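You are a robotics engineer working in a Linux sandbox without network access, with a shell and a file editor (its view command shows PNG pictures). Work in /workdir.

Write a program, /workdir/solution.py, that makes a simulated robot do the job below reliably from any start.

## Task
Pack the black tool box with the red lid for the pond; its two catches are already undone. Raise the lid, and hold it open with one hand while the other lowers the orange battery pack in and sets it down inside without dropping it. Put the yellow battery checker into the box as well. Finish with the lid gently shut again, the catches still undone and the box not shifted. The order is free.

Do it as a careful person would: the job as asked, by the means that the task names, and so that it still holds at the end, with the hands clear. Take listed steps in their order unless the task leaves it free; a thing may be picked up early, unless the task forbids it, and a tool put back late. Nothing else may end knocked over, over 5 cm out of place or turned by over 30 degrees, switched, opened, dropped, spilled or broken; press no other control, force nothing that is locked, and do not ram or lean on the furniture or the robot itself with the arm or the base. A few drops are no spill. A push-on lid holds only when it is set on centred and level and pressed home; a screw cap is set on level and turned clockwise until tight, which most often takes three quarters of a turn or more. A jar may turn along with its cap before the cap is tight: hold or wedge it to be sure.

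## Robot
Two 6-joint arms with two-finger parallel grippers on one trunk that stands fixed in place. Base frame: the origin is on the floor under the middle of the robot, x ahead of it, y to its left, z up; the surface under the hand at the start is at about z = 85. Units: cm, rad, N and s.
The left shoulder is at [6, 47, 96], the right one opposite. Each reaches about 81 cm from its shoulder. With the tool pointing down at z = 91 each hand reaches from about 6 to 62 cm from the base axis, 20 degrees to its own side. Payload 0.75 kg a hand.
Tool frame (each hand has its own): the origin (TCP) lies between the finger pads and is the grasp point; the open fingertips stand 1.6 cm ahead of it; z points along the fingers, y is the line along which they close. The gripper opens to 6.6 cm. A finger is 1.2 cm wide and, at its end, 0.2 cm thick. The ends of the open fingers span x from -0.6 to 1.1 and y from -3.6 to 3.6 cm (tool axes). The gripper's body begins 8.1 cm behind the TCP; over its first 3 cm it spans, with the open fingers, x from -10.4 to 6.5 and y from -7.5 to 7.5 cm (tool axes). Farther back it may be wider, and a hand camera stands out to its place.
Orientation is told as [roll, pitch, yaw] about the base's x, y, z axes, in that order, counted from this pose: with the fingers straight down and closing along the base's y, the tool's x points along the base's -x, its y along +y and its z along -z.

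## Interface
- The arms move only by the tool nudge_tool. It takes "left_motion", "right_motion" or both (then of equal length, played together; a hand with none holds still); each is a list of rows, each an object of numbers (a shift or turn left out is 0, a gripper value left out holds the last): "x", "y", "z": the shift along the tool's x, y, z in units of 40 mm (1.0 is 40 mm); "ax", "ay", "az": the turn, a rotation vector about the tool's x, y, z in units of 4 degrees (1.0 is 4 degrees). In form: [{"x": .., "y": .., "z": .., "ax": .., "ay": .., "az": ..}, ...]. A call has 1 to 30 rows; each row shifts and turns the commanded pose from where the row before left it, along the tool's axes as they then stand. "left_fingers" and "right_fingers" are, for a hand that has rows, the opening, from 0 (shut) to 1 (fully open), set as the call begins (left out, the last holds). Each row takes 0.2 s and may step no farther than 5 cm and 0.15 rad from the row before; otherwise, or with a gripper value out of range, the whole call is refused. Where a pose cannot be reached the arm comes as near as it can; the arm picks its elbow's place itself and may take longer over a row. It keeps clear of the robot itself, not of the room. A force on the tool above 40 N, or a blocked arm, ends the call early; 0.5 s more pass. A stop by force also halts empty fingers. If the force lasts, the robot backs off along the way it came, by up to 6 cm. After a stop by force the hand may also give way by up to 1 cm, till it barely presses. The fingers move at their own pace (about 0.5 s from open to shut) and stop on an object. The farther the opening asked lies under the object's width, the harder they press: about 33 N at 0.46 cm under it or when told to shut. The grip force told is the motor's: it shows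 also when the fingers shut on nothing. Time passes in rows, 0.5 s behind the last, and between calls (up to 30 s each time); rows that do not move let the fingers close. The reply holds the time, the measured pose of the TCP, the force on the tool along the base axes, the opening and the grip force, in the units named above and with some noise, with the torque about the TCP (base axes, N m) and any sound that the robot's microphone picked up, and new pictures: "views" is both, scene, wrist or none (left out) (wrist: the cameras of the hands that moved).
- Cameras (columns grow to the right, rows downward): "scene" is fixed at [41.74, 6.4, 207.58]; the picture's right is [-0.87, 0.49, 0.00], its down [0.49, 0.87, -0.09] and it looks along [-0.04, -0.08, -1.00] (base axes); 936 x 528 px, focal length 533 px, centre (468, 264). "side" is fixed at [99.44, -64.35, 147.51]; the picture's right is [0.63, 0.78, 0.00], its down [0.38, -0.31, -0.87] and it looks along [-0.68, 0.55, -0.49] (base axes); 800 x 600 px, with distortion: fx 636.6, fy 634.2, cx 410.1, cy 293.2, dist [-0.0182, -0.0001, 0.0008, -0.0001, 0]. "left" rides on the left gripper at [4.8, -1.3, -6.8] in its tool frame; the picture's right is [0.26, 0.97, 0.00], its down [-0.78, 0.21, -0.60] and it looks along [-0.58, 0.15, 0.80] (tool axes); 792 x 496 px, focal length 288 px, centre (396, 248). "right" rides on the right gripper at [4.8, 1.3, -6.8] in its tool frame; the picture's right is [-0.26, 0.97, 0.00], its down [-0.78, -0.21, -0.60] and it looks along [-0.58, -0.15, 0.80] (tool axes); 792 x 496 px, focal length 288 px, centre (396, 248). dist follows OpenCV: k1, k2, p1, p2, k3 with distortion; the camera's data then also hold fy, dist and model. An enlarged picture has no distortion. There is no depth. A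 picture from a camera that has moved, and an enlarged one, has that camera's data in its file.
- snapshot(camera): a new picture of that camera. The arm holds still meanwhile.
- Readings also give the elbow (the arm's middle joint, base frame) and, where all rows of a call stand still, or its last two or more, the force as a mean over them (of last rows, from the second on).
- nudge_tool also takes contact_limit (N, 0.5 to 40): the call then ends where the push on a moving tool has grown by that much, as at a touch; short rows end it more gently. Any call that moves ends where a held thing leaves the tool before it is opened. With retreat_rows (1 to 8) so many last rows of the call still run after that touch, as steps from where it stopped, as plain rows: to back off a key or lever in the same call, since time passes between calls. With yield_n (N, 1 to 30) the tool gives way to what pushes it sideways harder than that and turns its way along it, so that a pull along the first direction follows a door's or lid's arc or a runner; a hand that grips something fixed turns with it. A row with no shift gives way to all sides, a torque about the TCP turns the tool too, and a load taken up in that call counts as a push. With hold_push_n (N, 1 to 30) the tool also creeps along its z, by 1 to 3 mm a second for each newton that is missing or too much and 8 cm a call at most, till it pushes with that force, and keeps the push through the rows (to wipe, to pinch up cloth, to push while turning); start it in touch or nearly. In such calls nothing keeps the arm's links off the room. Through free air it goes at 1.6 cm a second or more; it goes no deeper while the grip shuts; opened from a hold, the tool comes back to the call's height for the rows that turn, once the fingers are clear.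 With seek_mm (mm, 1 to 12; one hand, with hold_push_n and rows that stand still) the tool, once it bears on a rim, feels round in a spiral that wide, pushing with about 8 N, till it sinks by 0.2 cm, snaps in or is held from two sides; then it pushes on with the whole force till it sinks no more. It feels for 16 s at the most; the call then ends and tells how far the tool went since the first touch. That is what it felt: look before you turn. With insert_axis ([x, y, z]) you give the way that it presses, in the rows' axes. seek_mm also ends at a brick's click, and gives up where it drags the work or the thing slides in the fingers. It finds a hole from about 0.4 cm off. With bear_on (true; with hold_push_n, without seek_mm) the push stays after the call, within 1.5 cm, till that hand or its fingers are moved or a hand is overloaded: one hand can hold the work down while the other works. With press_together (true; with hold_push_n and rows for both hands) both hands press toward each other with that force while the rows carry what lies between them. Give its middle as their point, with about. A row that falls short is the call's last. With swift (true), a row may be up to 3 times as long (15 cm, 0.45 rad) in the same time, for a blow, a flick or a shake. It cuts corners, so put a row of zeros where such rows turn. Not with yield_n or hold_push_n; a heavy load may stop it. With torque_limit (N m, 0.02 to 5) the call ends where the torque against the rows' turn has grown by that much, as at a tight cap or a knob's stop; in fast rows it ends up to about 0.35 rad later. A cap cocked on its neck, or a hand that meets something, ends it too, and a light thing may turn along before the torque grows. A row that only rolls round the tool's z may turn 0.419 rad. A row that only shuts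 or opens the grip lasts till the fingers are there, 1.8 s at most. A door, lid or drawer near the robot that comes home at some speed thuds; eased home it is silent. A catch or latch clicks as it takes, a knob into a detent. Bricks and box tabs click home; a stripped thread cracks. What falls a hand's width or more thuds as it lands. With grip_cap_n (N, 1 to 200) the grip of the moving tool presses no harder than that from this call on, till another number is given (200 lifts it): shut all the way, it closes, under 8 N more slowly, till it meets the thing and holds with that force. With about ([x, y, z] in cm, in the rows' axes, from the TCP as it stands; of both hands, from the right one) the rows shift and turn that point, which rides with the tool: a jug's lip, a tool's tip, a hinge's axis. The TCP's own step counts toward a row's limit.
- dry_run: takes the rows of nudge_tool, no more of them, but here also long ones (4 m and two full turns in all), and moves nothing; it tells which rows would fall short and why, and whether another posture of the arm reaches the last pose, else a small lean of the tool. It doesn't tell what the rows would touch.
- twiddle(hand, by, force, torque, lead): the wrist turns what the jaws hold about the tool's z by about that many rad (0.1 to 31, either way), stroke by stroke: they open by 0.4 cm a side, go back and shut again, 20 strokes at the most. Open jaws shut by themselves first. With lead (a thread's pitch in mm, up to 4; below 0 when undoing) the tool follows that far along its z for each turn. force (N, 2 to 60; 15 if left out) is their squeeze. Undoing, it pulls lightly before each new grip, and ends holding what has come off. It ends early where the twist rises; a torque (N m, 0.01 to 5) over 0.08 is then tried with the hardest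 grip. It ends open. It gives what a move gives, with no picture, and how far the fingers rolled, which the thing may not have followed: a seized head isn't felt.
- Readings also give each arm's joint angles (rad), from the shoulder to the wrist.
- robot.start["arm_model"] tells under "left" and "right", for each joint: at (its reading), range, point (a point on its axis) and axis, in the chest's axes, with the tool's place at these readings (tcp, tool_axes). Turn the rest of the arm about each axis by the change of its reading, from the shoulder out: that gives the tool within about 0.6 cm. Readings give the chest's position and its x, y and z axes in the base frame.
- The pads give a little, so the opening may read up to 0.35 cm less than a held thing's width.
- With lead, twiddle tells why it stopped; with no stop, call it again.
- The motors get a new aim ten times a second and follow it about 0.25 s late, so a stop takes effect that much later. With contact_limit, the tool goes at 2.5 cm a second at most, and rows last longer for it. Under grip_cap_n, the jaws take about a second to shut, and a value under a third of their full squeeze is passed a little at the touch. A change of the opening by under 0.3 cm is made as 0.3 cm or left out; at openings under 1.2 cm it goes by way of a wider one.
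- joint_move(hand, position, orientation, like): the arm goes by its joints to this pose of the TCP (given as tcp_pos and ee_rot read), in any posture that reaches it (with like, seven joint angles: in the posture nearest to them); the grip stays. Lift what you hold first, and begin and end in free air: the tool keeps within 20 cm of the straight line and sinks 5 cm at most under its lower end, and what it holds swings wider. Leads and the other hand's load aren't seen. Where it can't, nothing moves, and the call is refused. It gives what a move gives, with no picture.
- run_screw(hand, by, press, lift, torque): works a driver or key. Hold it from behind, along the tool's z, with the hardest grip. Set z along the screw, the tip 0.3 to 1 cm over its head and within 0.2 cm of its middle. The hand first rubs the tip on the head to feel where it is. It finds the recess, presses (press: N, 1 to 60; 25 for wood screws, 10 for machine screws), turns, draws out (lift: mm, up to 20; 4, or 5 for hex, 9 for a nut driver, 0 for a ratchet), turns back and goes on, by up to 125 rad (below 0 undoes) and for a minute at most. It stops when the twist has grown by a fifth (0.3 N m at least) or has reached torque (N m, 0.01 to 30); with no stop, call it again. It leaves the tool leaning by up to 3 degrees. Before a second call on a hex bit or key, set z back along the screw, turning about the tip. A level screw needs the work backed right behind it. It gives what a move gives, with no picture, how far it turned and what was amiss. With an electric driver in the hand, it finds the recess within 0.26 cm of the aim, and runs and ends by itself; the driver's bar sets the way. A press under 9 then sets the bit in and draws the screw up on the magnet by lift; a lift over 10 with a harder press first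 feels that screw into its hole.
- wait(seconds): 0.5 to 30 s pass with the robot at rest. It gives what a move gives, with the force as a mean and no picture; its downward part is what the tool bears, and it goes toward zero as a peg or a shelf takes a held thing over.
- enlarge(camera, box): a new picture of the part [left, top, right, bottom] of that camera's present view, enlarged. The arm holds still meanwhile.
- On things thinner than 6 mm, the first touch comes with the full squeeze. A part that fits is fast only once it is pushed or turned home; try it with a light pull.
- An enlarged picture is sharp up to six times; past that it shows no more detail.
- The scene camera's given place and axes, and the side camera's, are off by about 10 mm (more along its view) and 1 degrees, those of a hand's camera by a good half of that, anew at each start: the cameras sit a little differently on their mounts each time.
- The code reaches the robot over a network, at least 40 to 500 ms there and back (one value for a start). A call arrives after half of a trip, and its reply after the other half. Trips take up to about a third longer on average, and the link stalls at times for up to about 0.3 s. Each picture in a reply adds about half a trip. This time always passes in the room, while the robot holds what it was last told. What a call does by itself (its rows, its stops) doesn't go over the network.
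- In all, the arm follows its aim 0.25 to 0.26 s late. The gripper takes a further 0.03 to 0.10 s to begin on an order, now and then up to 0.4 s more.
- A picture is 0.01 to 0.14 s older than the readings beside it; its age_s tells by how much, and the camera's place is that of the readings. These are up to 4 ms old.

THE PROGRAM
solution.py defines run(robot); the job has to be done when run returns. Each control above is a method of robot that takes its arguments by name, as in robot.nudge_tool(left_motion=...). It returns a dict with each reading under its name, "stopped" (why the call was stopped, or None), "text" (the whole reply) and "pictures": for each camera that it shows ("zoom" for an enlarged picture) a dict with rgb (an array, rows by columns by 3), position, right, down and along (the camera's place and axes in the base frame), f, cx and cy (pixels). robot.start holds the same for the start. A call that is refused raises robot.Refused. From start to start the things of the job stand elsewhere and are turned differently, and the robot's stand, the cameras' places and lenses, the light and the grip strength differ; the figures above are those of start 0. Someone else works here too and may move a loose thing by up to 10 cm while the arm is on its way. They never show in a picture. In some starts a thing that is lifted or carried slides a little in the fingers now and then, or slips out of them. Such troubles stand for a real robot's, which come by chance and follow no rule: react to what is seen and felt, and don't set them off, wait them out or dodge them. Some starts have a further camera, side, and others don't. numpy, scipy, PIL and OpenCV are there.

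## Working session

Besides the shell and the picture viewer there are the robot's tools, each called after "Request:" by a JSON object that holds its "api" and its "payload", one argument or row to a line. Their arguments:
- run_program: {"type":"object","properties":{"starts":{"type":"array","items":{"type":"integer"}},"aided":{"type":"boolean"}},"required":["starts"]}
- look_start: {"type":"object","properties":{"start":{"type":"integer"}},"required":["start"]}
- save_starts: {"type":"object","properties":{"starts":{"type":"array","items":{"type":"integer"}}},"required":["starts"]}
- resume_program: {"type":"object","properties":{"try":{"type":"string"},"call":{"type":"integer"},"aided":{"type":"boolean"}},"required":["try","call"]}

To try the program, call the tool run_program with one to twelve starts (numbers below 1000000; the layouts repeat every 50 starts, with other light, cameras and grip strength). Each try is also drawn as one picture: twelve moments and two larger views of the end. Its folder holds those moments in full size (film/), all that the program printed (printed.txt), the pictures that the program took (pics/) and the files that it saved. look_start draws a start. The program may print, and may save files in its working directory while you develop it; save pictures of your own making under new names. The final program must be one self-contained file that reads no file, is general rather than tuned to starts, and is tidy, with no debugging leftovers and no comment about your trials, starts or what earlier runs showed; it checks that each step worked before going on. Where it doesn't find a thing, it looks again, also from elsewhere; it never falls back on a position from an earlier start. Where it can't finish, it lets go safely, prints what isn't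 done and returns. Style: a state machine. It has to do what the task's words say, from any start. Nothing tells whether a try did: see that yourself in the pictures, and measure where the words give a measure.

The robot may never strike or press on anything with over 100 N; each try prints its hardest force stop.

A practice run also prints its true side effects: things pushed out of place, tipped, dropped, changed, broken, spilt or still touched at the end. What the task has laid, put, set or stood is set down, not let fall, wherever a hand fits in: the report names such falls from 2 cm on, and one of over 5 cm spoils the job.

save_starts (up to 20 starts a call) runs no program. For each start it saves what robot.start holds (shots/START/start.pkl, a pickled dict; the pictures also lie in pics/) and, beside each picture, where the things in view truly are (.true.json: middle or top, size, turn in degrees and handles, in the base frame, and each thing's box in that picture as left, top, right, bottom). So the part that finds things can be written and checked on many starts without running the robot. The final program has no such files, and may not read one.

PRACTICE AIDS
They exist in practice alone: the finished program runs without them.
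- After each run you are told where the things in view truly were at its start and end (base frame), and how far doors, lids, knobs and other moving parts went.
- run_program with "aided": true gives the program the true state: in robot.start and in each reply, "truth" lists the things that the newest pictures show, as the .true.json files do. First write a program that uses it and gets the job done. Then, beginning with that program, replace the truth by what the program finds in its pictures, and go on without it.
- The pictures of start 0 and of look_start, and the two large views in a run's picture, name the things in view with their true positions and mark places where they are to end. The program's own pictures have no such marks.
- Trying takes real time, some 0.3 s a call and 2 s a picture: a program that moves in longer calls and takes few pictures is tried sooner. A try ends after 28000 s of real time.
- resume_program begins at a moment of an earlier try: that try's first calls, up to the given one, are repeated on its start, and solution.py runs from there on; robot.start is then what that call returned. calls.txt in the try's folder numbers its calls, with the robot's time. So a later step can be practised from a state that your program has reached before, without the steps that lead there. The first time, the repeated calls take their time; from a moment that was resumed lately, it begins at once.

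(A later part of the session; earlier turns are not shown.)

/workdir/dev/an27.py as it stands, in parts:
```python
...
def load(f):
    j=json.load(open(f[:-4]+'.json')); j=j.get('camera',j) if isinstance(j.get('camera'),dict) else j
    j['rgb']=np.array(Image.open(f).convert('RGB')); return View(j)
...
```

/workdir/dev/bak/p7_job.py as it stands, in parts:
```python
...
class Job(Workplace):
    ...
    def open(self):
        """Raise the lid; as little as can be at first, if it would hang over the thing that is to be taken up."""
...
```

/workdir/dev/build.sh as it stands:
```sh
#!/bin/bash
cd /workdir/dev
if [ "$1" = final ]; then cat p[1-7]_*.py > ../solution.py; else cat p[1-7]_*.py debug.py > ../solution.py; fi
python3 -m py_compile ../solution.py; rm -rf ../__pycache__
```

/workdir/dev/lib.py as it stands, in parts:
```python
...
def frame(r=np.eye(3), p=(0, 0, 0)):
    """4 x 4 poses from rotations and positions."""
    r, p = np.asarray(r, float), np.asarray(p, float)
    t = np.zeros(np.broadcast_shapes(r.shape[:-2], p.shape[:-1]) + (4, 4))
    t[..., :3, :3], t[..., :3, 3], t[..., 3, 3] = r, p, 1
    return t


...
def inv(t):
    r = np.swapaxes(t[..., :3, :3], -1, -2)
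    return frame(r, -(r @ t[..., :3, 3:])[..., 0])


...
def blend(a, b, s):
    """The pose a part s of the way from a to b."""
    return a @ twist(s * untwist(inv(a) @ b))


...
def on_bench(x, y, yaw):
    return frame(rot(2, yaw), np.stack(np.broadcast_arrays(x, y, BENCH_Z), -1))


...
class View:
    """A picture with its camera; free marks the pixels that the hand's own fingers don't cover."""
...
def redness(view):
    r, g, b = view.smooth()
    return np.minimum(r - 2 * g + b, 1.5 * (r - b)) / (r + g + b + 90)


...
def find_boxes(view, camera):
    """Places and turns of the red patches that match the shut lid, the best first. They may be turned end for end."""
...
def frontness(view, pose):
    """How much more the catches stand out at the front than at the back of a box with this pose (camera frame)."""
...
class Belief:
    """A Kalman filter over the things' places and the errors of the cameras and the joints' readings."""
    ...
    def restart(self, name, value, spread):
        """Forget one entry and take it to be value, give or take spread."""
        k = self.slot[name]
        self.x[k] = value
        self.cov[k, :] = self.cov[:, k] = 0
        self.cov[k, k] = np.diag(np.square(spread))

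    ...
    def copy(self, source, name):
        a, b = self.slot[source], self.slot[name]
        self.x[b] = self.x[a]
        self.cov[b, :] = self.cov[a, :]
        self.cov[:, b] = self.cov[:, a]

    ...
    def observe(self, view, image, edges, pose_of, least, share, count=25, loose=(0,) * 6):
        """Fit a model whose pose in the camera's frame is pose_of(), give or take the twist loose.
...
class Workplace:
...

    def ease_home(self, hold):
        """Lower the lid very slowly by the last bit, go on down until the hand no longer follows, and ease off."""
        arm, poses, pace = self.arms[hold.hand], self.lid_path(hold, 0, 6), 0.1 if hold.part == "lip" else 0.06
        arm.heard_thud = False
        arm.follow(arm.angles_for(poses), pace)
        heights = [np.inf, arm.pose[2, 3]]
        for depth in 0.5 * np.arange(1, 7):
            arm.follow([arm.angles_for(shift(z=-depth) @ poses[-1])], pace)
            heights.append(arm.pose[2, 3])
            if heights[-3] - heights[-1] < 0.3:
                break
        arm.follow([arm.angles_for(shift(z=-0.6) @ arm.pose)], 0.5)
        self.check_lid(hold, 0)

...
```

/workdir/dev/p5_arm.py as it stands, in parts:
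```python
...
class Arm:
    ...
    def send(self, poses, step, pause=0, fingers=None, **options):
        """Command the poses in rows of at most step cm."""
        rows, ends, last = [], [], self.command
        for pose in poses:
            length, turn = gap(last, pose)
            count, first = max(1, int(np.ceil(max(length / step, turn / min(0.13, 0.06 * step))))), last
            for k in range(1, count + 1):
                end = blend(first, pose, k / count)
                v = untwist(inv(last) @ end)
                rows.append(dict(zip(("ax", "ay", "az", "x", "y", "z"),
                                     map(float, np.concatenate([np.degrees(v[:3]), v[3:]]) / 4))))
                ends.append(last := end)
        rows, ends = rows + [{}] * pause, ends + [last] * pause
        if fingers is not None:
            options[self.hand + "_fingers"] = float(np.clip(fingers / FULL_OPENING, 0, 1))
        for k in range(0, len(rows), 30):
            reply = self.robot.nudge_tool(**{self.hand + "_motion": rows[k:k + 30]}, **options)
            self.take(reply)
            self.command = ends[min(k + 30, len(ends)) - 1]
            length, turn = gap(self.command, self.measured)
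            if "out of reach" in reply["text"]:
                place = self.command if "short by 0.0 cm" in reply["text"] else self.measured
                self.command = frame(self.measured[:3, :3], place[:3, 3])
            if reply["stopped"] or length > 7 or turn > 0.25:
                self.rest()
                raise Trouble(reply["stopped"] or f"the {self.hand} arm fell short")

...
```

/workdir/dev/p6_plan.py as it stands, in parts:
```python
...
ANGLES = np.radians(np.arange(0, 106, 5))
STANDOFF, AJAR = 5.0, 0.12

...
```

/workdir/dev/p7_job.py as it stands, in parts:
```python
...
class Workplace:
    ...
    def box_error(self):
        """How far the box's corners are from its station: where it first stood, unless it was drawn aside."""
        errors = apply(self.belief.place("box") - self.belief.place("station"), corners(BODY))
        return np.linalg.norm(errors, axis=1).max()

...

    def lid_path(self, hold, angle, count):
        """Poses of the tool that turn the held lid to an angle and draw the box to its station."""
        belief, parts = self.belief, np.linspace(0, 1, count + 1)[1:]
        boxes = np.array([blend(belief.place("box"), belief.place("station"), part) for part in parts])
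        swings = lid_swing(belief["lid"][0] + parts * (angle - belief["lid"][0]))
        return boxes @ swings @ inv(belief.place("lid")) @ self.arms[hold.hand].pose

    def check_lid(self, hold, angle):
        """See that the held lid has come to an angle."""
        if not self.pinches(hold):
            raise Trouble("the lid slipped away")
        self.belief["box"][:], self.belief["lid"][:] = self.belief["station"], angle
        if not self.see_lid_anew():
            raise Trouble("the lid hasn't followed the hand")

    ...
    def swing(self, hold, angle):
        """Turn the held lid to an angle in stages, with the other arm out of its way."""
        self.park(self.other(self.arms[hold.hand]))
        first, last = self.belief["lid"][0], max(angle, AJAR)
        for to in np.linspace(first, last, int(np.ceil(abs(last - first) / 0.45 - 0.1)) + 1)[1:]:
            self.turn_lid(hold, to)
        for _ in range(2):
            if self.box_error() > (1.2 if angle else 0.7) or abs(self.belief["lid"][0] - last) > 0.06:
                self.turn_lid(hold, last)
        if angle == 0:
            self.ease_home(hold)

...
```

```bash
cd /workdir/runs; grep -h "ease_home\|unpinch\|HEARD" 017_*/log.txt 018_*/log.txt 021_*/log.txt 026_*/log.txt 028_*/log.txt | awk '/ease_home/{e=$0; next} /HEARD/{print "   HEARD"; next} e{print substr(e,1,140); sub(/.*\[lid/,"[lid",$0); print "        -> " $0; e=""}' | paste - - | sed 's/bel lid//; s/ease_home //; s/  */ /g' | cut -c1-170
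```

```text
#186 r+lip w 0.81 -0.1 shift [ 0.06 -0.17] 0.1 [lid -0.0 shift [ 0. -0.2] 0.0]	 -> [lid -0.0 shift [ 0. -0.2] 0.0]
#193 r+lip w 0.78 -0.9 shift [ 0.12 -0.02] -0.1 [lid -0.0 shift [ 0. -0.1] 0.0]	 -> [lid -0.0 shift [ 0. -0.1] 0.0]
#217 l-lip w 0.79 -0.2 shift [-0.35 0.31] 0.4 [lid -0.0 shift [-0.5 0.3] 0.0]	 -> [lid -0.0 shift [-0.5 0.3] 0.0]
#203 r+lip w 0.78 -0.5 shift [0.02 0.05] 1.2 [lid -0.0 shift [-0.01 -0.01] 1.1]	 -> [lid -0.0 shift [-0.01 -0.01] 1.1]
#211 l+lip w 0.78 -0.2 shift [ 0.29 -0.02] 0.5 [lid -0.0 shift [ 0.3 -0.01] 0.6]	 -> [lid -0.0 shift [ 0.4 -0.11] 0.6]
#197 r+bar w 1.76 -0.2 shift [0.19 0.25] 0.9 [lid -0.0 shift [0.23 0.21] 1.1]	 -> [lid -0.0 shift [0.23 0.21] 1.1]
#216 r+lip w 0.82 -0.1 shift [0.42 0.06] 0.6 [lid 0.2 shift [0.4 0.09] 0.6]	 -> [lid -0.0 shift [0.5 0.09] 0.6]
#203 l+lip w 0.8 -0.1 shift [-0.18 0.18] 0.4 [lid -0.0 shift [-0.2 0.3] 0.0]	 -> [lid -0.0 shift [-0.2 0.3] 0.0]
#54 r+bar w 1.77 0.5 shift [0.03 0.49] 0.6 [lid -0.0 shift [-0. 6.91] 0.6]	 -> [lid -0.0 shift [-0. 6.91] 0.6]
 HEARD	#217 r+bar w 1.8 0.3 shift [0.05 0.18] 0.2 [lid -0.0 shift [0.1 6.6] 0.0]
 -> [lid -0.0 shift [0.1 6.6] 0.0]	#279 r+bar w 1.77 -0.0 shift [-0.05 -0.64] -0.6 [lid -0.0 shift [-0.1 -0.71] -0.6]
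 -> [lid -0.0 shift [-0.1 -0.71] -0.6]	#205 l+lip w 0.79 -0.4 shift [-0.21 0.02] -0.0 [lid -0.0 shift [-0.2 0. ] 0.0]
 -> [lid -0.0 shift [-0.2 0. ] 0.0]	#217 l+lip w 0.78 -0.3 shift [-0.06 0.16] 0.4 [lid -0.0 shift [-0.1 0.09] 0.6]
 -> [lid -0.0 shift [-0.1 0.09] 0.6]	#203 l+lip w 0.78 -0.4 shift [0. 0.11] 0.1 [lid -0.0 shift [-0.1 0.2] 0.0]
 -> [lid -0.0 shift [-0.1 0.2] 0.0]	#285 l+lip w 0.8 -0.1 shift [ 0.88 -0.42] 0.0 [lid -0.0 shift [ 0.8 -0.4] 0.0]
 -> [lid -0.0 shift [ 1. -0.4] 0.0]	#247 r+lip w 0.77 -0.4 shift [-0.1 -0.13] 0.1 [lid -0.0 shift [-0.2 -0.1] 0.0]
 -> [lid -0.0 shift [-0.2 -0.1] 0.0]	#218 l+lip w 0.82 -0.3 shift [0.37 0.24] 0.3 [lid 0.1 shift [0.42 0.18] 0.7]
 -> [lid -0.0 shift [0.4 0.28] 0.1]	#187 l+lip w 0.78 -0.5 shift [0.04 0.19] -0.1 [lid -0.0 shift [-0.1 0.1] 0.0]
 -> [lid -0.0 shift [-0.1 0.1] 0.0]	#56 r+bar w 1.8 1.1 shift [0.09 0.45] 0.1 [lid -0.0 shift [0.1 9.3] 0.0]
 -> [lid -0.0 shift [0.1 9.3] 0.0]	#242 r+bar w 1.8 0.1 shift [ 0.12 -0.14] -0.7 [lid -0.0 shift [ 0.1 -0.21] -0.6]
 -> [lid -0.0 shift [ 0.1 -0.21] -0.6]	#212 r+lip w 0.78 -0.5 shift [-0.25 -0.02] 0.0 [lid -0.0 shift [-0.3 0. ] 0.0]
 -> [lid -0.0 shift [-0.3 0. ] 0.0]	#213 l+lip w 0.77 0.1 shift [0.34 0.12] -0.5 [lid -0.0 shift [0.3 0. ] 0.0]
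 -> [lid -0.0 shift [0.3 0. ] 0.0]	#229 l+lip w 0.8 -0.3 shift [0.01 0.17] 0.1 [lid -0.0 shift [-0.1 0.2] 0.0]
 -> [lid -0.0 shift [-0.1 0.2] 0.0]	#218 l+lip w 0.78 -0.3 shift [0.03 0.03] 0.2 [lid -0.0 shift [ 0. -0.01] 0.6]
 -> [lid -0.0 shift [ 0. -0.01] 0.6]	#65 r+bar w 1.77 0.7 shift [0.02 0.58] 0.5 [lid -0.0 shift [0. 9.5] 0.0]
 -> [lid -0.0 shift [0. 9.5] 0.0]	#244 r+bar w 1.77 -0.2 shift [-0.09 -0.35] -0.3 [lid -0.0 shift [ 0. -0.41] -0.6]
 -> [lid -0.0 shift [ 0. -0.41] -0.6]	#128 l+bar w 2.04 -3.8 shift [ 0.56 -0.01] -0.4 [lid -0.0 shift [0.21 0.1 ] -0.6]
 -> [lid -0.0 shift [0.21 0.1 ] -0.6]	#270 r+bar w 1.92 -4.3 shift [0.15 0.17] 0.5 [lid -0.0 shift [-0.21 0.1 ] 0.6]
 -> [lid -0.0 shift [-0.21 0.1 ] 0.6]	#64 r+bar w 1.81 -0.2 shift [0.01 0.21] 0.6 [lid -0.0 shift [-0. 9.21] 0.6]
 -> [lid -0.0 shift [-0. 9.21] 0.6]	#270 r+bar w 1.6 -0.1 shift [-0.04 -0.28] -1.0 [lid -0.0 shift [ 0.01 -0.33] -1.1]
 -> [lid -0.0 shift [ 0.01 -0.33] -1.1]	#140 r+bar w 1.76 0.4 shift [ 0.13 -0.15] -0.3 [lid -0.0 shift [-0.01 -0.2 ] -0.6]
 -> [lid -0.0 shift [-0.01 -0.2 ] -0.6]	#240 l+bar w 1.8 0.6 shift [ 0.16 -0.21] -0.1 [lid -0.0 shift [ 0.19 -0.3 ] -0.6]
 -> [lid -0.0 shift [ 0.19 -0.3 ] -0.6]	#215 r+bar w 1.77 0.0 shift [0.09 0.1 ] 0.3 [lid -0.0 shift [0.12 0.1 ] 0.6]
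 -> [lid -0.0 shift [0.12 0.1 ] 0.6]	#138 r+bar w 1.86 0.1 shift [ 0.23 -0.05] 0.2 [lid 0.0 shift [ 0.2 -0.1] 0.0]
 -> [lid -0.0 shift [ 0.2 -0.1] 0.0]	#239 l+bar w 1.86 0.7 shift [ 0.57 -0.29] -0.6 [lid 0.4 shift [ 0.59 -0.3 ] -0.6]
 -> [lid -0.0 shift [ 0.59 -0.3 ] -0.6]	#192 l+bar w 1.8 0.3 shift [0.89 0.08] 0.3 [lid 0.6 shift [0.9 0.1] 0.0]
 -> [lid -0.0 shift [0.99 0.2 ] 0.6]	#241 l+bar w 1.64 1.3 shift [-0.23 -0.97] -0.0 [lid 2.2 shift [-0.21 -1.1 ] -0.6]
 -> [lid -0.0 shift [-0.21 -1.2 ] -0.6]	#280 r+lip w 0.85 -0.6 shift [0.11 0.44] 0.4 [lid 0.0 shift [0.11 0.4 ] 0.6]
 -> [lid -0.0 shift [0.11 0.4 ] 0.6]	#218 r+bar w 1.8 0.9 shift [-0.15 0.39] 0.3 [lid -0.0 shift [-0.12 0.3 ] 0.1]
 -> [lid -0.0 shift [-0.12 0.3 ] 0.1]	#209 l-bar w 1.85 0.1 shift [ 0.26 -0.57] 1.3 [lid -0.0 shift [ 0.32 -0.48] 1.2]
 -> [lid -0.0 shift [ 0.32 -0.48] 1.2]	#135 r+bar w 1.84 -1.6 shift [ 0.11 -0. ] 0.3 [lid -0.0 shift [0.41 0. ] 0.6]
 -> [lid -0.0 shift [0.41 0. ] 0.6]	#243 l+bar w 1.87 -1.7 shift [0.12 0.2 ] -0.9 [lid -0.0 shift [0.38 0.09] -1.1]
 -> [lid -0.0 shift [0.38 0.09] -1.1]	
```

```bash
cd /workdir/runs; for f in 012_start2 013_* 014_* 015_*; do echo == $f; head -c 1500 $f/printed.txt; done; grep -n "HEARD" -B8 -A4 018_start13/log.txt | grep -v "fit \|TEXT" | cut -c1-170
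```

```text
== 012_start2
lid 5.7 [52.8 -8.3 97.4] [0.01 1.   0.  ]
up ([], 7.4)
speed 2 ([], -0.0) up ([], 7.3)
speed 4 ([], -0.0) up ([], 7.2)
speed 7 (['heard: thud'], -0.0) up ([], 7.4)
speed 10 (['heard: thud'], -0.0) up ([], 7.6)
speed 15 (['heard: thud'], -0.0) up ([], 7.3)
speed 25 (['heard: thud'], -0.0) up ([], 7.4)
speed 2 (['heard: thud'], -0.0) up ([], 7.4)
speed 4 ([], -0.0) up ([], 7.6)
speed 7 (['heard: thud'], -0.0) up ([], 7.6)
down ([], 5.7)
step ([], 5.7)
step ([], 5.2)
step ([], 4.6)
step ([], 3.2)
step ([], 2.9)
step ([], 2.3)
step ([], 1.8)
step ([], 1.3)
step ([], 0.4)
step ([], -0.0)
step ([], -0.0)
step ([], -0.0)
== 013_start2
open to 5.5
3 ['.', '.', '.', '.', '.', '.', '.', '.', '.', '.', '.', '.'] 0.7
open to 5.9
1.5 ['..', '.', '..', '.', '..', '..', '.', '..', '.', '.', '..', '..'] 1.3
open to 5.7
0.7 ['...', '...', '...', '...', '...', '...', '...', '...', '..', '...', '...', '...'] -0.0
== 014_start2
open to 9.1
4 ['.', 'T', '.', '.', 'T', '.', '.', '.', '.', '.'] -0.0
open to 9.5
2 ['.', '.', 'T', '.', '.', '.', '.', 'T', '.', '.'] -0.0
open to 7.5
1 ['..', '..', '..', '..', '..', 'T.', '..', '..', '..', '..'] -0.0
open to 8.0
0.5 ['...', '.T.', '...', '...', '...', '...', '...', '...', '...', '...'] -0.0
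== 015_start2
up 10.5
down 8.6
[-83.48  37.01  79.01  94.71  68.01 -28.48] [30.83, -7.69, 101.27]
[-83.48  37.3   79.13  95.11  68.3  -28.88] [30.81, -7.71, 101.17]
[-83.59  37.47  79.18  95.63  68.53 -29.28] [30.78, -7.7, 101.02]
[-83.59  37.59  79.18  95.68  68.7  -29.39] [30.78, -7.67, 100.93]
[-83.59  37.87  79.18  96.03  68.93 -29.68] [30.75, -7.7, 100.79]
[-83.59  37.99  79.3   96.2   68.98 -29.91] [30.74, -7.7, 100.74]
[-83.71  38.22  79.3   96.6   69.33 -30.31] [30.72, -7.7, 100.61]
[-83.71  38.27  79.41  96.72  69.39 -30.42] [30.72, -7.7, 100.56]
[-83.71  38.62  79.41  97.12  69.67 -30.83] [30.68, -7.72, 100.41]
[-83.71  38.62  79.7   97.57  69.67 -31.11] [30.68, -7.71, 100.38]
[-83.82  38.9   79.7   97.92  70.02 -31.4 ] [30.64, -7.71, 100.18]
[-83.82  39.02  79.81  97.98  70.02 -31.4 ] [30.64, -7.71, 100.15]
[-83.82  39.19  79.81  98.38  70.3  -31.68] [30.65, -7.71, 100.06]
[-83.82  39.48  79.81  98.49  70.42 -31.91] [30.62, -7.7, 99.86]
4.6
from 8.1
dq [ 0.15  0.    0.24 -6.6  -3.97  1.69] [-0.13  0.   -2.72] [-0.3  -0.01 -2.64]
to 1.9
from 7.5
to 1.1
to 0.9
2 ['.', '.', '.', '.', '.', '.', '.', '.', '.', '.', '.', '.']
from -0.0
dq [ 0.15  0.    0.24 -6.63 -3.94  1.71] [-0.14  0.   -2.72] [-0.31 -0.01 -2.64]
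to -0.0
from -0.0
to -0.0
to -0.0
1 ['..', '..', '..', '..', '..', '..', '..', '..', '..', '..', '..', '..']
166-#195 turn_lid r+bar 69 w 1.77 bel lid 69.0 shift [ 0.15 -0.05] 0.0 [lid 68.0 shift [0.2 6.1] 0.0]
168-#198 turn_lid r+bar 48 w 1.77 bel lid 48.4 shift [ 0.2  -0.12] -0.0 [lid 47.5 shift [0.2 6. ] 0.0]
170-#204 turn_lid r+bar 28 w 1.77 bel lid 26.5 shift [-0.22 -0.1 ] 0.0 [lid 26.5 shift [-0.2  6.3] 0.0]
172-#209 turn_lid r+bar 7 w 1.8 bel lid 6.2 shift [-0.12 -0.  ] 0.3 [lid 6.1 shift [-0.1  6.4] 0.0]
173:   HEARD 213 heard: thud
175-#217 ease_home r+bar w 1.8 bel lid 0.3 shift [0.05 0.18] 0.2 [lid -0.0 shift [0.1 6.6] 0.0]
177-#221 unpinch r+bar bel lid 0.0 shift [0.04 0.17] 0.2 [lid -0.0 shift [0.1 6.6] 0.0]
```

```bash
cd /workdir/dev; cat > an28.py <<'E'
import pickle,sys,numpy as np
np.set_printoptions(suppress=True,precision=1,linewidth=170)
D=pickle.load(open(f'/workdir/runs/{sys.argv[1]}/data.pkl','rb'))
for n,h,q0,cmd,q,_,l in D:
    if int(sys.argv[2])<=n<=int(sys.argv[3]) and h[0]==sys.argv[4]: print(n,'q',np.degrees(q),'cmd-q',np.degrees(cmd[-1]-q),'moved',np.degrees(q-q0))
E
python3 an28.py 028_start167 76 166 l; grep "pinch\|survey" ../runs/028_start167/log.txt | cut -c1-220
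```

```text
76 q [-54.5  24.1  53.6   1.3  74.5 -59. ] cmd-q [ 0.3 -0.7 -0.5 -0.4  0.1 -0.1] moved [-54.8  44.  -37.5   1.7 -34.3 -59.1]
77 q [-54.5  24.   51.9   1.2  75.4 -59.3] cmd-q [ 0.4 -1.3  0.8 -0.6 -0.6  0.1] moved [ 0.  -0.1 -1.7 -0.1  0.9 -0.3]
81 q [-54.1  26.2  53.4   1.2  71.9 -59.7] cmd-q [ 0.3 -1.3  0.5 -0.6 -0.7  0.3] moved [ 0.4  2.2  1.5  0.  -3.5 -0.4]
83 q [-53.8  27.8  54.6   1.3  68.7 -59.9] cmd-q [ 0.3 -0.8 -0.3 -0.8  0.1  0.4] moved [ 0.3  1.6  1.2  0.1 -3.2 -0.2]
85 q [-50.9  19.7  68.5  -5.8  55.5 -57. ] cmd-q [ 0.7 -1.8 -0.2 -0.8  0.  -0.1] moved [  2.8  -8.1  13.8  -6.9 -13.1   2.6]
86 q [-47.1  11.8  80.6 -16.4  44.  -50.5] cmd-q [ 1.  -2.1 -0.  -1.2 -0.4  0.2] moved [  3.8  -7.9  12.1 -10.6 -11.5   6.5]
87 q [-46.2  11.2  81.3 -17.9  43.5 -49.2] cmd-q [ 0.8 -2.5 -0.3 -0.7 -0.6 -0.5] moved [ 0.9 -0.6  0.7 -1.5 -0.5  1.3]
88 q [-46.5  11.1  81.3 -16.6  43.4 -50.4] cmd-q [ 0.6 -2.5 -0.7 -1.  -0.5 -0.2] moved [-0.3 -0.1  0.   1.3 -0.1 -1.2]
91 q [-43.7   6.7  88.9 -27.2  36.1 -42.3] cmd-q [ 0.9 -2.5 -0.3 -1.9 -0.7  0.6] moved [  2.8  -4.4   7.6 -10.6  -7.3   8.1]
92 q [-40.5   3.   96.3 -44.7  30.2 -26.7] cmd-q [ 0.8 -2.3 -0.5 -2.2 -0.3  0.3] moved [  3.2  -3.7   7.4 -17.5  -5.9  15.6]
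93 q [-37.2   0.4 102.9 -67.3  28.1  -6.6] cmd-q [ 0.6 -2.4 -0.5 -2.1 -0.1 -0.1] moved [  3.3  -2.6   6.6 -22.6  -2.1  20.1]
94 q [-37.1   0.3 103.  -67.9  28.8  -6.4] cmd-q [ 0.3 -2.2 -0.7 -1.6 -0.2 -0.9] moved [ 0.1 -0.1  0.1 -0.6  0.7  0.2]
97 q [-33.8  -1.4 109.  -89.4  31.1  13.4] cmd-q [ 0.5 -2.4 -0.5 -2.1  0.2 -0.5] moved [  3.3  -1.7   6.  -21.5   2.3  19.8]
98 q [ -30.4   -2.2  114.5 -106.3   36.8   28.7] cmd-q [ 0.3 -2.4 -0.4 -2.3  0.3 -0.6] moved [  3.4  -0.8   5.5 -16.9   5.7  15.3]
99 q [ -27.5   -2.1  119.6 -119.    44.2   39.6] cmd-q [ 0.3 -2.  -0.6 -1.9  1.  -0.9] moved [  2.9   0.1   5.1 -12.7   7.4  10.9]
100 q [ -27.6   -1.9  119.4 -118.7   45.6   39.2] cmd-q [ 0.2 -1.6 -0.7 -1.6  0.9 -1.1] moved [-0.1  0.2 -0.2  0.3  1.4 -0.4]
101 q [ -27.6   -1.7  119.3 -118.6   45.4   39.1] cmd-q [ 0.2 -1.6 -0.5 -1.7  0.5 -0.9] moved [ 0.   0.2 -0.1  0.1 -0.2 -0.1]
104 q [ -25.     0.2  123.6 -128.2   55.8   47.1] cmd-q [ 0.3 -1.5 -0.5 -1.7  1.1 -1.1] moved [ 2.6  1.9  4.3 -9.6 10.4  8. ]
105 q [ -22.8    3.7  127.  -135.3   67.7   52.3] cmd-q [ 0.4 -1.4 -0.3 -1.5  0.9 -1. ] moved [ 2.2  3.6  3.4 -7.  11.9  5.2]
106 q [ -21.3    8.3  129.4 -140.6   79.8   55.9] cmd-q [ 0.3 -0.9 -0.2 -1.3  0.7 -0.8] moved [ 1.5  4.6  2.3 -5.3 12.1  3.6]
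107 q [ -21.3    8.4  129.5 -140.9   80.    56. ] cmd-q [ 0.1 -0.1  0.1 -0.5  0.  -0.6] moved [ 0.   0.1  0.1 -0.3  0.2  0.1]
108 q [ -21.4    8.4  129.6 -141.2   80.    56.4] cmd-q [ 0.2  0.3  0.   0.4 -0.4 -0.8] moved [-0.1  0.   0.1 -0.3  0.   0.4]
111 q [ -22.8   12.6  129.  -145.6   87.6   58. ] cmd-q [-0.1  0.4  0.4 -0.4 -0.2 -0.2] moved [-1.4  4.2 -0.6 -4.4  7.6  1.6]
112 q [ -23.2   12.9  129.2 -146.7   88.2   58.3] cmd-q [-0.1  1.   0.8  0.8 -1.1  0.2] moved [-0.4  0.3  0.2 -1.1  0.6  0.3]
113 q [ -23.    12.8  129.2 -146.4   88.1   58.2] cmd-q [-0.1  1.4  1.   1.7 -1.8  0.4] moved [ 0.2 -0.1  0.   0.3 -0.1 -0.1]
116 q [ -24.5   16.1  128.4 -150.2   93.9   58.8] cmd-q [-0.4  1.9  0.7  0.9 -0.6  0.7] moved [-1.5  3.3 -0.8 -3.8  5.8  0.6]
117 q [ -24.8   16.9  127.9 -150.7   95.3   59. ] cmd-q [-0.7  2.7  1.   1.5 -1.3  1.2] moved [-0.3  0.8 -0.5 -0.5  1.4  0.2]
118 q [ -24.7   17.   127.9 -150.6   95.3   59.1] cmd-q [-0.9  2.7  1.4  2.  -2.2  1.4] moved [0.1 0.1 0.  0.1 0.  0.1]
147 q [ -26.4   20.4  126.3 -154.1  101.2   58.7] cmd-q [-1.1  3.5  1.2  1.5 -1.3  1.9] moved [-1.7  3.4 -1.6 -3.6  5.9 -0.3]
150 q [ -27.2   25.4  125.2 -158.2  111.1   57.9] cmd-q [-0.3  0.3  0.2 -0.4 -0.1  0. ] moved [-0.8  5.  -1.1 -4.1  9.9 -0.8]
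151 q [ -28.5   30.6  123.6 -163.5  120.5   55.7] cmd-q [-0.9  0.6  0.1 -0.5 -0.3  0.3] moved [-1.3  5.2 -1.6 -5.3  9.4 -2.2]
152 q [ -30.7   34.7  121.2 -169.2  126.1   53.6] cmd-q [-1.3  2.2 -0.3 -1.2  2.  -0.9] moved [-2.2  4.1 -2.4 -5.7  5.6 -2.1]
153 q [ -30.7   34.9  121.  -169.2  126.2   53.5] cmd-q [-2.2  5.  -0.9 -2.7  5.5 -2.8] moved [ 0.   0.2 -0.2  0.   0.1 -0.1]
154 q [ -30.8   35.1  120.8 -169.3  126.3   53.5] cmd-q [-2.7  4.8 -0.9 -3.4  5.5 -3.8] moved [-0.1  0.2 -0.2 -0.1  0.1  0. ]
157 q [ -30.8   35.1  120.8 -169.4  126.3   53.5] cmd-q [-2.8  6.6 -3.4 -5.9  7.3 -6. ] moved [ 0.   0.   0.  -0.1  0.   0. ]
158 q [ -30.9   35.1  120.8 -169.5  126.3   53.4] cmd-q [-3.8  6.6 -5.9 -6.7  7.3 -6.5] moved [-0.1  0.   0.  -0.1  0.  -0.1]
159 q [ -31.2   35.3  120.6 -170.1  126.3   53.1] cmd-q [-3.6  6.4 -5.8 -6.   7.3 -6.2] moved [-0.3  0.2 -0.2 -0.6  0.  -0.3]
162 q [ -31.3   35.4  120.4 -170.3  126.2   52.9] cmd-q [-3.7  6.  -5.1 -6.1  7.1 -6.1] moved [-0.1  0.1 -0.2 -0.2 -0.1 -0.2]
163 q [ -31.4   35.7  119.9 -170.2  126.2   52.7] cmd-q [-3.5  5.7 -4.7 -6.2  7.1 -5.9] moved [-0.1  0.3 -0.5  0.1  0.  -0.2]
164 q [ -31.6   35.9  119.7 -170.6  126.3   52.5] cmd-q [-3.3  5.5 -4.4 -5.8  7.  -5.7] moved [-0.2  0.2 -0.2 -0.4  0.1 -0.2]
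#20 survey box [42.56  0.08  4.75] true [42.02 -0.45 -1.54] off [-0.8 -0.2  0.3  4.6 -0.2 -2. ] [ 0.1  0.1 -0.4  0.1 -1.6  0.9] [lid -0.0 shift [0. 0.] 0.0]
#84 pinch l+bar w 2.0 err [-0.1   0.02  0.05] [lid -0.0 shift [0. 0.] 0.0]
#246 unpinch l+bar bel lid -0.5 shift [-0.23 -1.06] -0.4 [lid -0.0 shift [-0.21 -1.2 ] -0.6]
#264 pinch r+lip w 0.86 err [-0.09 -0.    0.07] [lid 2.9 shift [-0.1 -0.6] 0.0]
#285 unpinch r+lip bel lid -0.7 shift [0.13 0.49] 0.4 [lid -0.0 shift [0.11 0.4 ] 0.6]
```

```bash
cd /workdir/dev; cat > an29.py <<'E'
import sys,glob,json
from lib import *
from PIL import Image
np.set_printoptions(suppress=True,precision=2)
def load(f):
    j=json.load(open(f[:-4]+'.json')); j['rgb']=np.array(Image.open(f).convert('RGB')); return View(j)
d=sys.argv[1]
fs=sorted(glob.glob(f'/workdir/runs/{d}/pics/*zoom.png')); v=load(fs[0])
b=Belief(); b.restart('scene',np.zeros(6),[1e-4]*6)
place=find_boxes(v,v.pose)[0]; b.restart('box',place,[2,2,.05]); b['box'][2]+=np.pi*(frontness(v,inv(v.pose)@b.place('box'))<0)
b.observe(v,redness(v),lid_edges,lambda:inv(v.pose)@b.place('lid'),.03,.4); first=b['box'].copy(); P=b.place('box'); print(d,first)
for f in fs[1:]:
    v=load(f); best=None
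    for a in np.radians([2,12,25,40,55,70,82]):
        b.restart('box',first,[1,1,.03]); b.restart('lid',[a],[.1])
        r=b.observe(v,redness(v),lid_edges,lambda:inv(v.pose)@b.place('lid'),.03,.3)
        if r.good and (not best or r.count>best[0]): best=(r.count,round(r.share,2),np.degrees(b['lid']),(b['box']-first)*[1,1,57.3])
    print(' ',f[-12:-9],best)
E
python3 an29.py 027_start209; python3 an28.py 028_start209 176 215 l; grep "turn_lid\|ease" ../runs/028_start209/log.txt | cut -c1-150
```

```text
027_start209 [42.7  -4.59  4.81]
  109 (125, np.float64(0.51), array([0.51]), array([ 0.03, -0.11,  1.1 ]))
  122 (128, np.float64(0.51), array([22.68]), array([ 0.29, -0.21,  0.15]))
  128 (162, np.float64(0.64), array([39.69]), array([-0.19, -0.18,  2.17]))
  134 (145, np.float64(0.81), array([61.75]), array([0.18, 0.18, 0.65]))
  140 (136, np.float64(0.89), array([80.12]), array([-0.07,  0.06,  1.65]))
  142 (135, np.float64(0.88), array([80.05]), array([-0.08,  0.1 ,  1.52]))
  182 (141, np.float64(0.8), array([79.15]), array([-0.02,  0.06,  1.35]))
  207 (93, np.float64(0.94), array([79.12]), array([-0.02,  0.07,  1.33]))
  212 (130, np.float64(0.64), array([55.4]), array([0.07, 0.09, 1.79]))
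  217 (126, np.float64(0.5), array([30.31]), array([0.16, 0.28, 1.68]))
  222 (122, np.float64(0.49), array([7.11]), array([0.22, 0.17, 2.42]))
  230 (123, np.float64(0.49), array([6.71]), array([0.1 , 0.46, 1.43]))
  241 (113, np.float64(0.46), array([0.49]), array([-0.01,  0.46,  0.38]))
  247 (125, np.float64(0.51), array([0.61]), array([-0.01,  0.44,  0.19]))
  253 (135, np.float64(0.55), array([0.32]), array([-0.  ,  0.49, -1.2 ]))
186 q [-58.1  -4.7 123.4 -46.9 -32.2 -43.2] cmd-q [-0.1 -2.2 -1.   0.8 -0.8 -1.3] moved [ -1.9   0.3  -5.8 -12.3   7.   18.6]
187 q [-60.   -2.4 116.4 -64.3 -28.4 -21.1] cmd-q [ 0.  -2.  -1.2  0.8 -0.8 -1.2] moved [ -1.9   2.3  -7.  -17.4   3.8  22.1]
188 q [-61.5   1.  108.9 -83.7 -28.2   3.4] cmd-q [-0.2 -2.  -1.2  0.9 -0.8 -1.2] moved [ -1.5   3.4  -7.5 -19.4   0.2  24.5]
189 q [-61.8   1.5 108.3 -84.2 -29.    3.5] cmd-q [-0.2 -2.3 -0.8  1.5 -0.  -1.3] moved [-0.3  0.5 -0.6 -0.5 -0.8  0.1]
192 q [ -64.     6.6   99.1 -101.4  -33.9   26.1] cmd-q [-0.2 -2.1 -1.3  0.3  0.2 -0.1] moved [ -2.2   5.1  -9.2 -17.2  -4.9  22.6]
193 q [ -65.4   12.4   89.5 -114.4  -39.6   45.3] cmd-q [-0.6 -2.1 -1.5  0.7 -0.  -0.2] moved [ -1.4   5.8  -9.6 -13.   -5.7  19.2]
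194 q [ -65.9   12.5   88.4 -114.7  -39.8   45.3] cmd-q [-0.6 -2.3 -0.8  1.4  0.4  0.1] moved [-0.5  0.1 -1.1 -0.3 -0.2  0. ]
195 q [ -65.8   12.5   89.4 -114.1  -39.    45.3] cmd-q [-0.6 -2.5 -0.9  1.3 -0.   0.3] moved [0.1 0.  1.  0.6 0.8 0. ]
198 q [ -66.7   16.8   82.3 -120.7  -44.1   57.4] cmd-q [-0.6 -2.2 -0.9  1.4  0.3 -0.4] moved [-0.9  4.3 -7.1 -6.6 -5.1 12.1]
199 q [ -67.6   21.7   74.7 -125.3  -50.4   66.9] cmd-q [-0.5 -2.2 -0.9  1.3  0.6 -0.5] moved [-0.9  4.9 -7.6 -4.6 -6.3  9.5]
200 q [ -68.3   27.1   66.5 -128.3  -56.6   74.9] cmd-q [-0.5 -2.2 -0.7  1.1  0.7 -0. ] moved [-0.7  5.4 -8.2 -3.  -6.2  8. ]
204 q [ -69.    33.4   56.9 -131.   -63.3   84.5] cmd-q [-0.5 -2.6  0.1  1.3  0.8 -0.2] moved [-0.7  6.3 -9.6 -2.7 -6.7  9.6]
205 q [ -69.1   33.5   57.2 -130.3  -63.    84.1] cmd-q [-0.4 -2.7  0.7  0.9  1.1 -0.6] moved [-0.1  0.1  0.3  0.7  0.3 -0.4]
206 q [ -69.2   33.5   57.6 -129.4  -62.6   83.3] cmd-q [-0.3 -2.7  1.2  0.4  1.3 -0.6] moved [-0.1  0.   0.4  0.9  0.4 -0.8]
207 q [ -69.2   33.8   57.3 -129.1  -61.8   83.1] cmd-q [-0.5 -2.5  0.6  1.3  0.6 -0.9] moved [ 0.   0.3 -0.3  0.3  0.8 -0.2]
211 q [ -73.2   28.5   59.8 -127.6  -65.5   81.9] cmd-q [-0.4 -2.4  0.4  0.2  0.2 -0.2] moved [-3.9 -5.4  2.5  0.6 -4.1 -0.7]
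212 q [ -73.2   28.5   60.5 -128.9  -66.4   81.9] cmd-q [-0.3 -2.6  0.9  0.6  0.6 -0.3] moved [ 0.   0.   0.7 -1.3 -0.9  0. ]
215 q [  -1.1  -19.1   90.7 -128.4  -26.3   81.7] cmd-q [ 0.4 -0.9  0.1 -0.4  0.8  0.1] moved [ 72.1 -47.6  30.2   0.5  40.1  -0.2]
#102 turn_lid l-bar 20 w 1.82 bel lid 19.0 shift [0.32 0.54] -0.6 [lid 18.8 shift [0.39 0.68] -1.1]
#109 turn_lid l-bar 40 w 1.82 bel lid 41.0 shift [-0.19 -0.41] 0.6 [lid 40.0 shift [-0.08 -0.09] 0.6]
#115 turn_lid l-bar 60 w 1.82 bel lid 60.6 shift [0.1  0.08] -0.7 [lid 60.0 shift [0.1  0.39] -0.6]
#119 turn_lid l-bar 80 w 1.85 bel lid 77.5 shift [0.1  0.62] 0.2 [lid 76.9 shift [-0.19  0.8 ] 0.1]
#191 turn_lid l-bar 53 w 1.9 bel lid 47.9 shift [-0.04  0.95] 0.1 [lid 46.5 shift [0.01 1.4 ] 0.1]
#197 turn_lid l-bar 30 w 1.93 bel lid 27.5 shift [-0.07  0.24] 1.1 [lid 27.5 shift [0.02 0.42] 1.2]
#202 turn_lid l-bar 7 w 1.9 bel lid 8.0 shift [ 0.04 -0.01] 1.2 [lid 8.0 shift [0.12 0.02] 1.2]
#209 ease_home l-bar w 1.85 bel lid 0.1 shift [ 0.26 -0.57] 1.3 [lid -0.0 shift [ 0.32 -0.48] 1.2]
```

```bash
cd /workdir/dev; cp p[1-7]_*.py bak/; python3 - <<'E'
def sub(f,a,b):
    s=open(f).read(); assert s.count(a)==1,(f,a); open(f,'w').write(s.replace(a,b))
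sub('p6_plan.py',"STANDOFF, AJAR = 5.0, 0.12","STANDOFF, AJAR, UPRIGHT = 5.0, 0.12, 1.1")
sub('p7_job.py','''    def lid_path(self, hold, angle, count):
        """Poses of the tool that turn the held lid to an angle and draw the box to its station."""
        belief, parts = self.belief, np.linspace(0, 1, count + 1)[1:]
        boxes = np.array([blend(belief.place("box"), belief.place("station"), part) for part in parts])
''','''    def box_after(self, angle):
        """Where turning the held lid to an angle leaves the box: an upright lid can't draw it to its station."""
        return self.belief["box" if min(angle, self.belief["lid"][0]) > UPRIGHT else "station"]

    def lid_path(self, hold, angle, count):
        """Poses of the tool that turn the held lid to an angle."""
        belief, parts = self.belief, np.linspace(0, 1, count + 1)[1:]
        boxes = np.array([blend(belief.place("box"), on_bench(*self.box_after(angle)), part) for part in parts])
''')
sub('p7_job.py','''self.belief["lid"][:] = self.belief["station"], angle''','''self.belief["lid"][:] = self.box_after(angle), angle''')
sub('p7_job.py','''            if self.box_error() > (1.2 if angle else 0.7) or abs(self.belief["lid"][0] - last) > 0.06:
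''','''            astray = last < UPRIGHT and self.box_error() > (1.2 if angle else 0.7)
            if astray or abs(self.belief["lid"][0] - last) > 0.06:
''')
sub('p5_arm.py','''                self.command = frame(self.measured[:3, :3], place[:3, 3])
''','''                self.command, self.lead = frame(self.measured[:3, :3], place[:3, 3]), self.lead / 2
''')
E
./build.sh; awk 'length>120 {print FILENAME": "FNR}' p[1-7]_*.py
```

```text
(no output)
```

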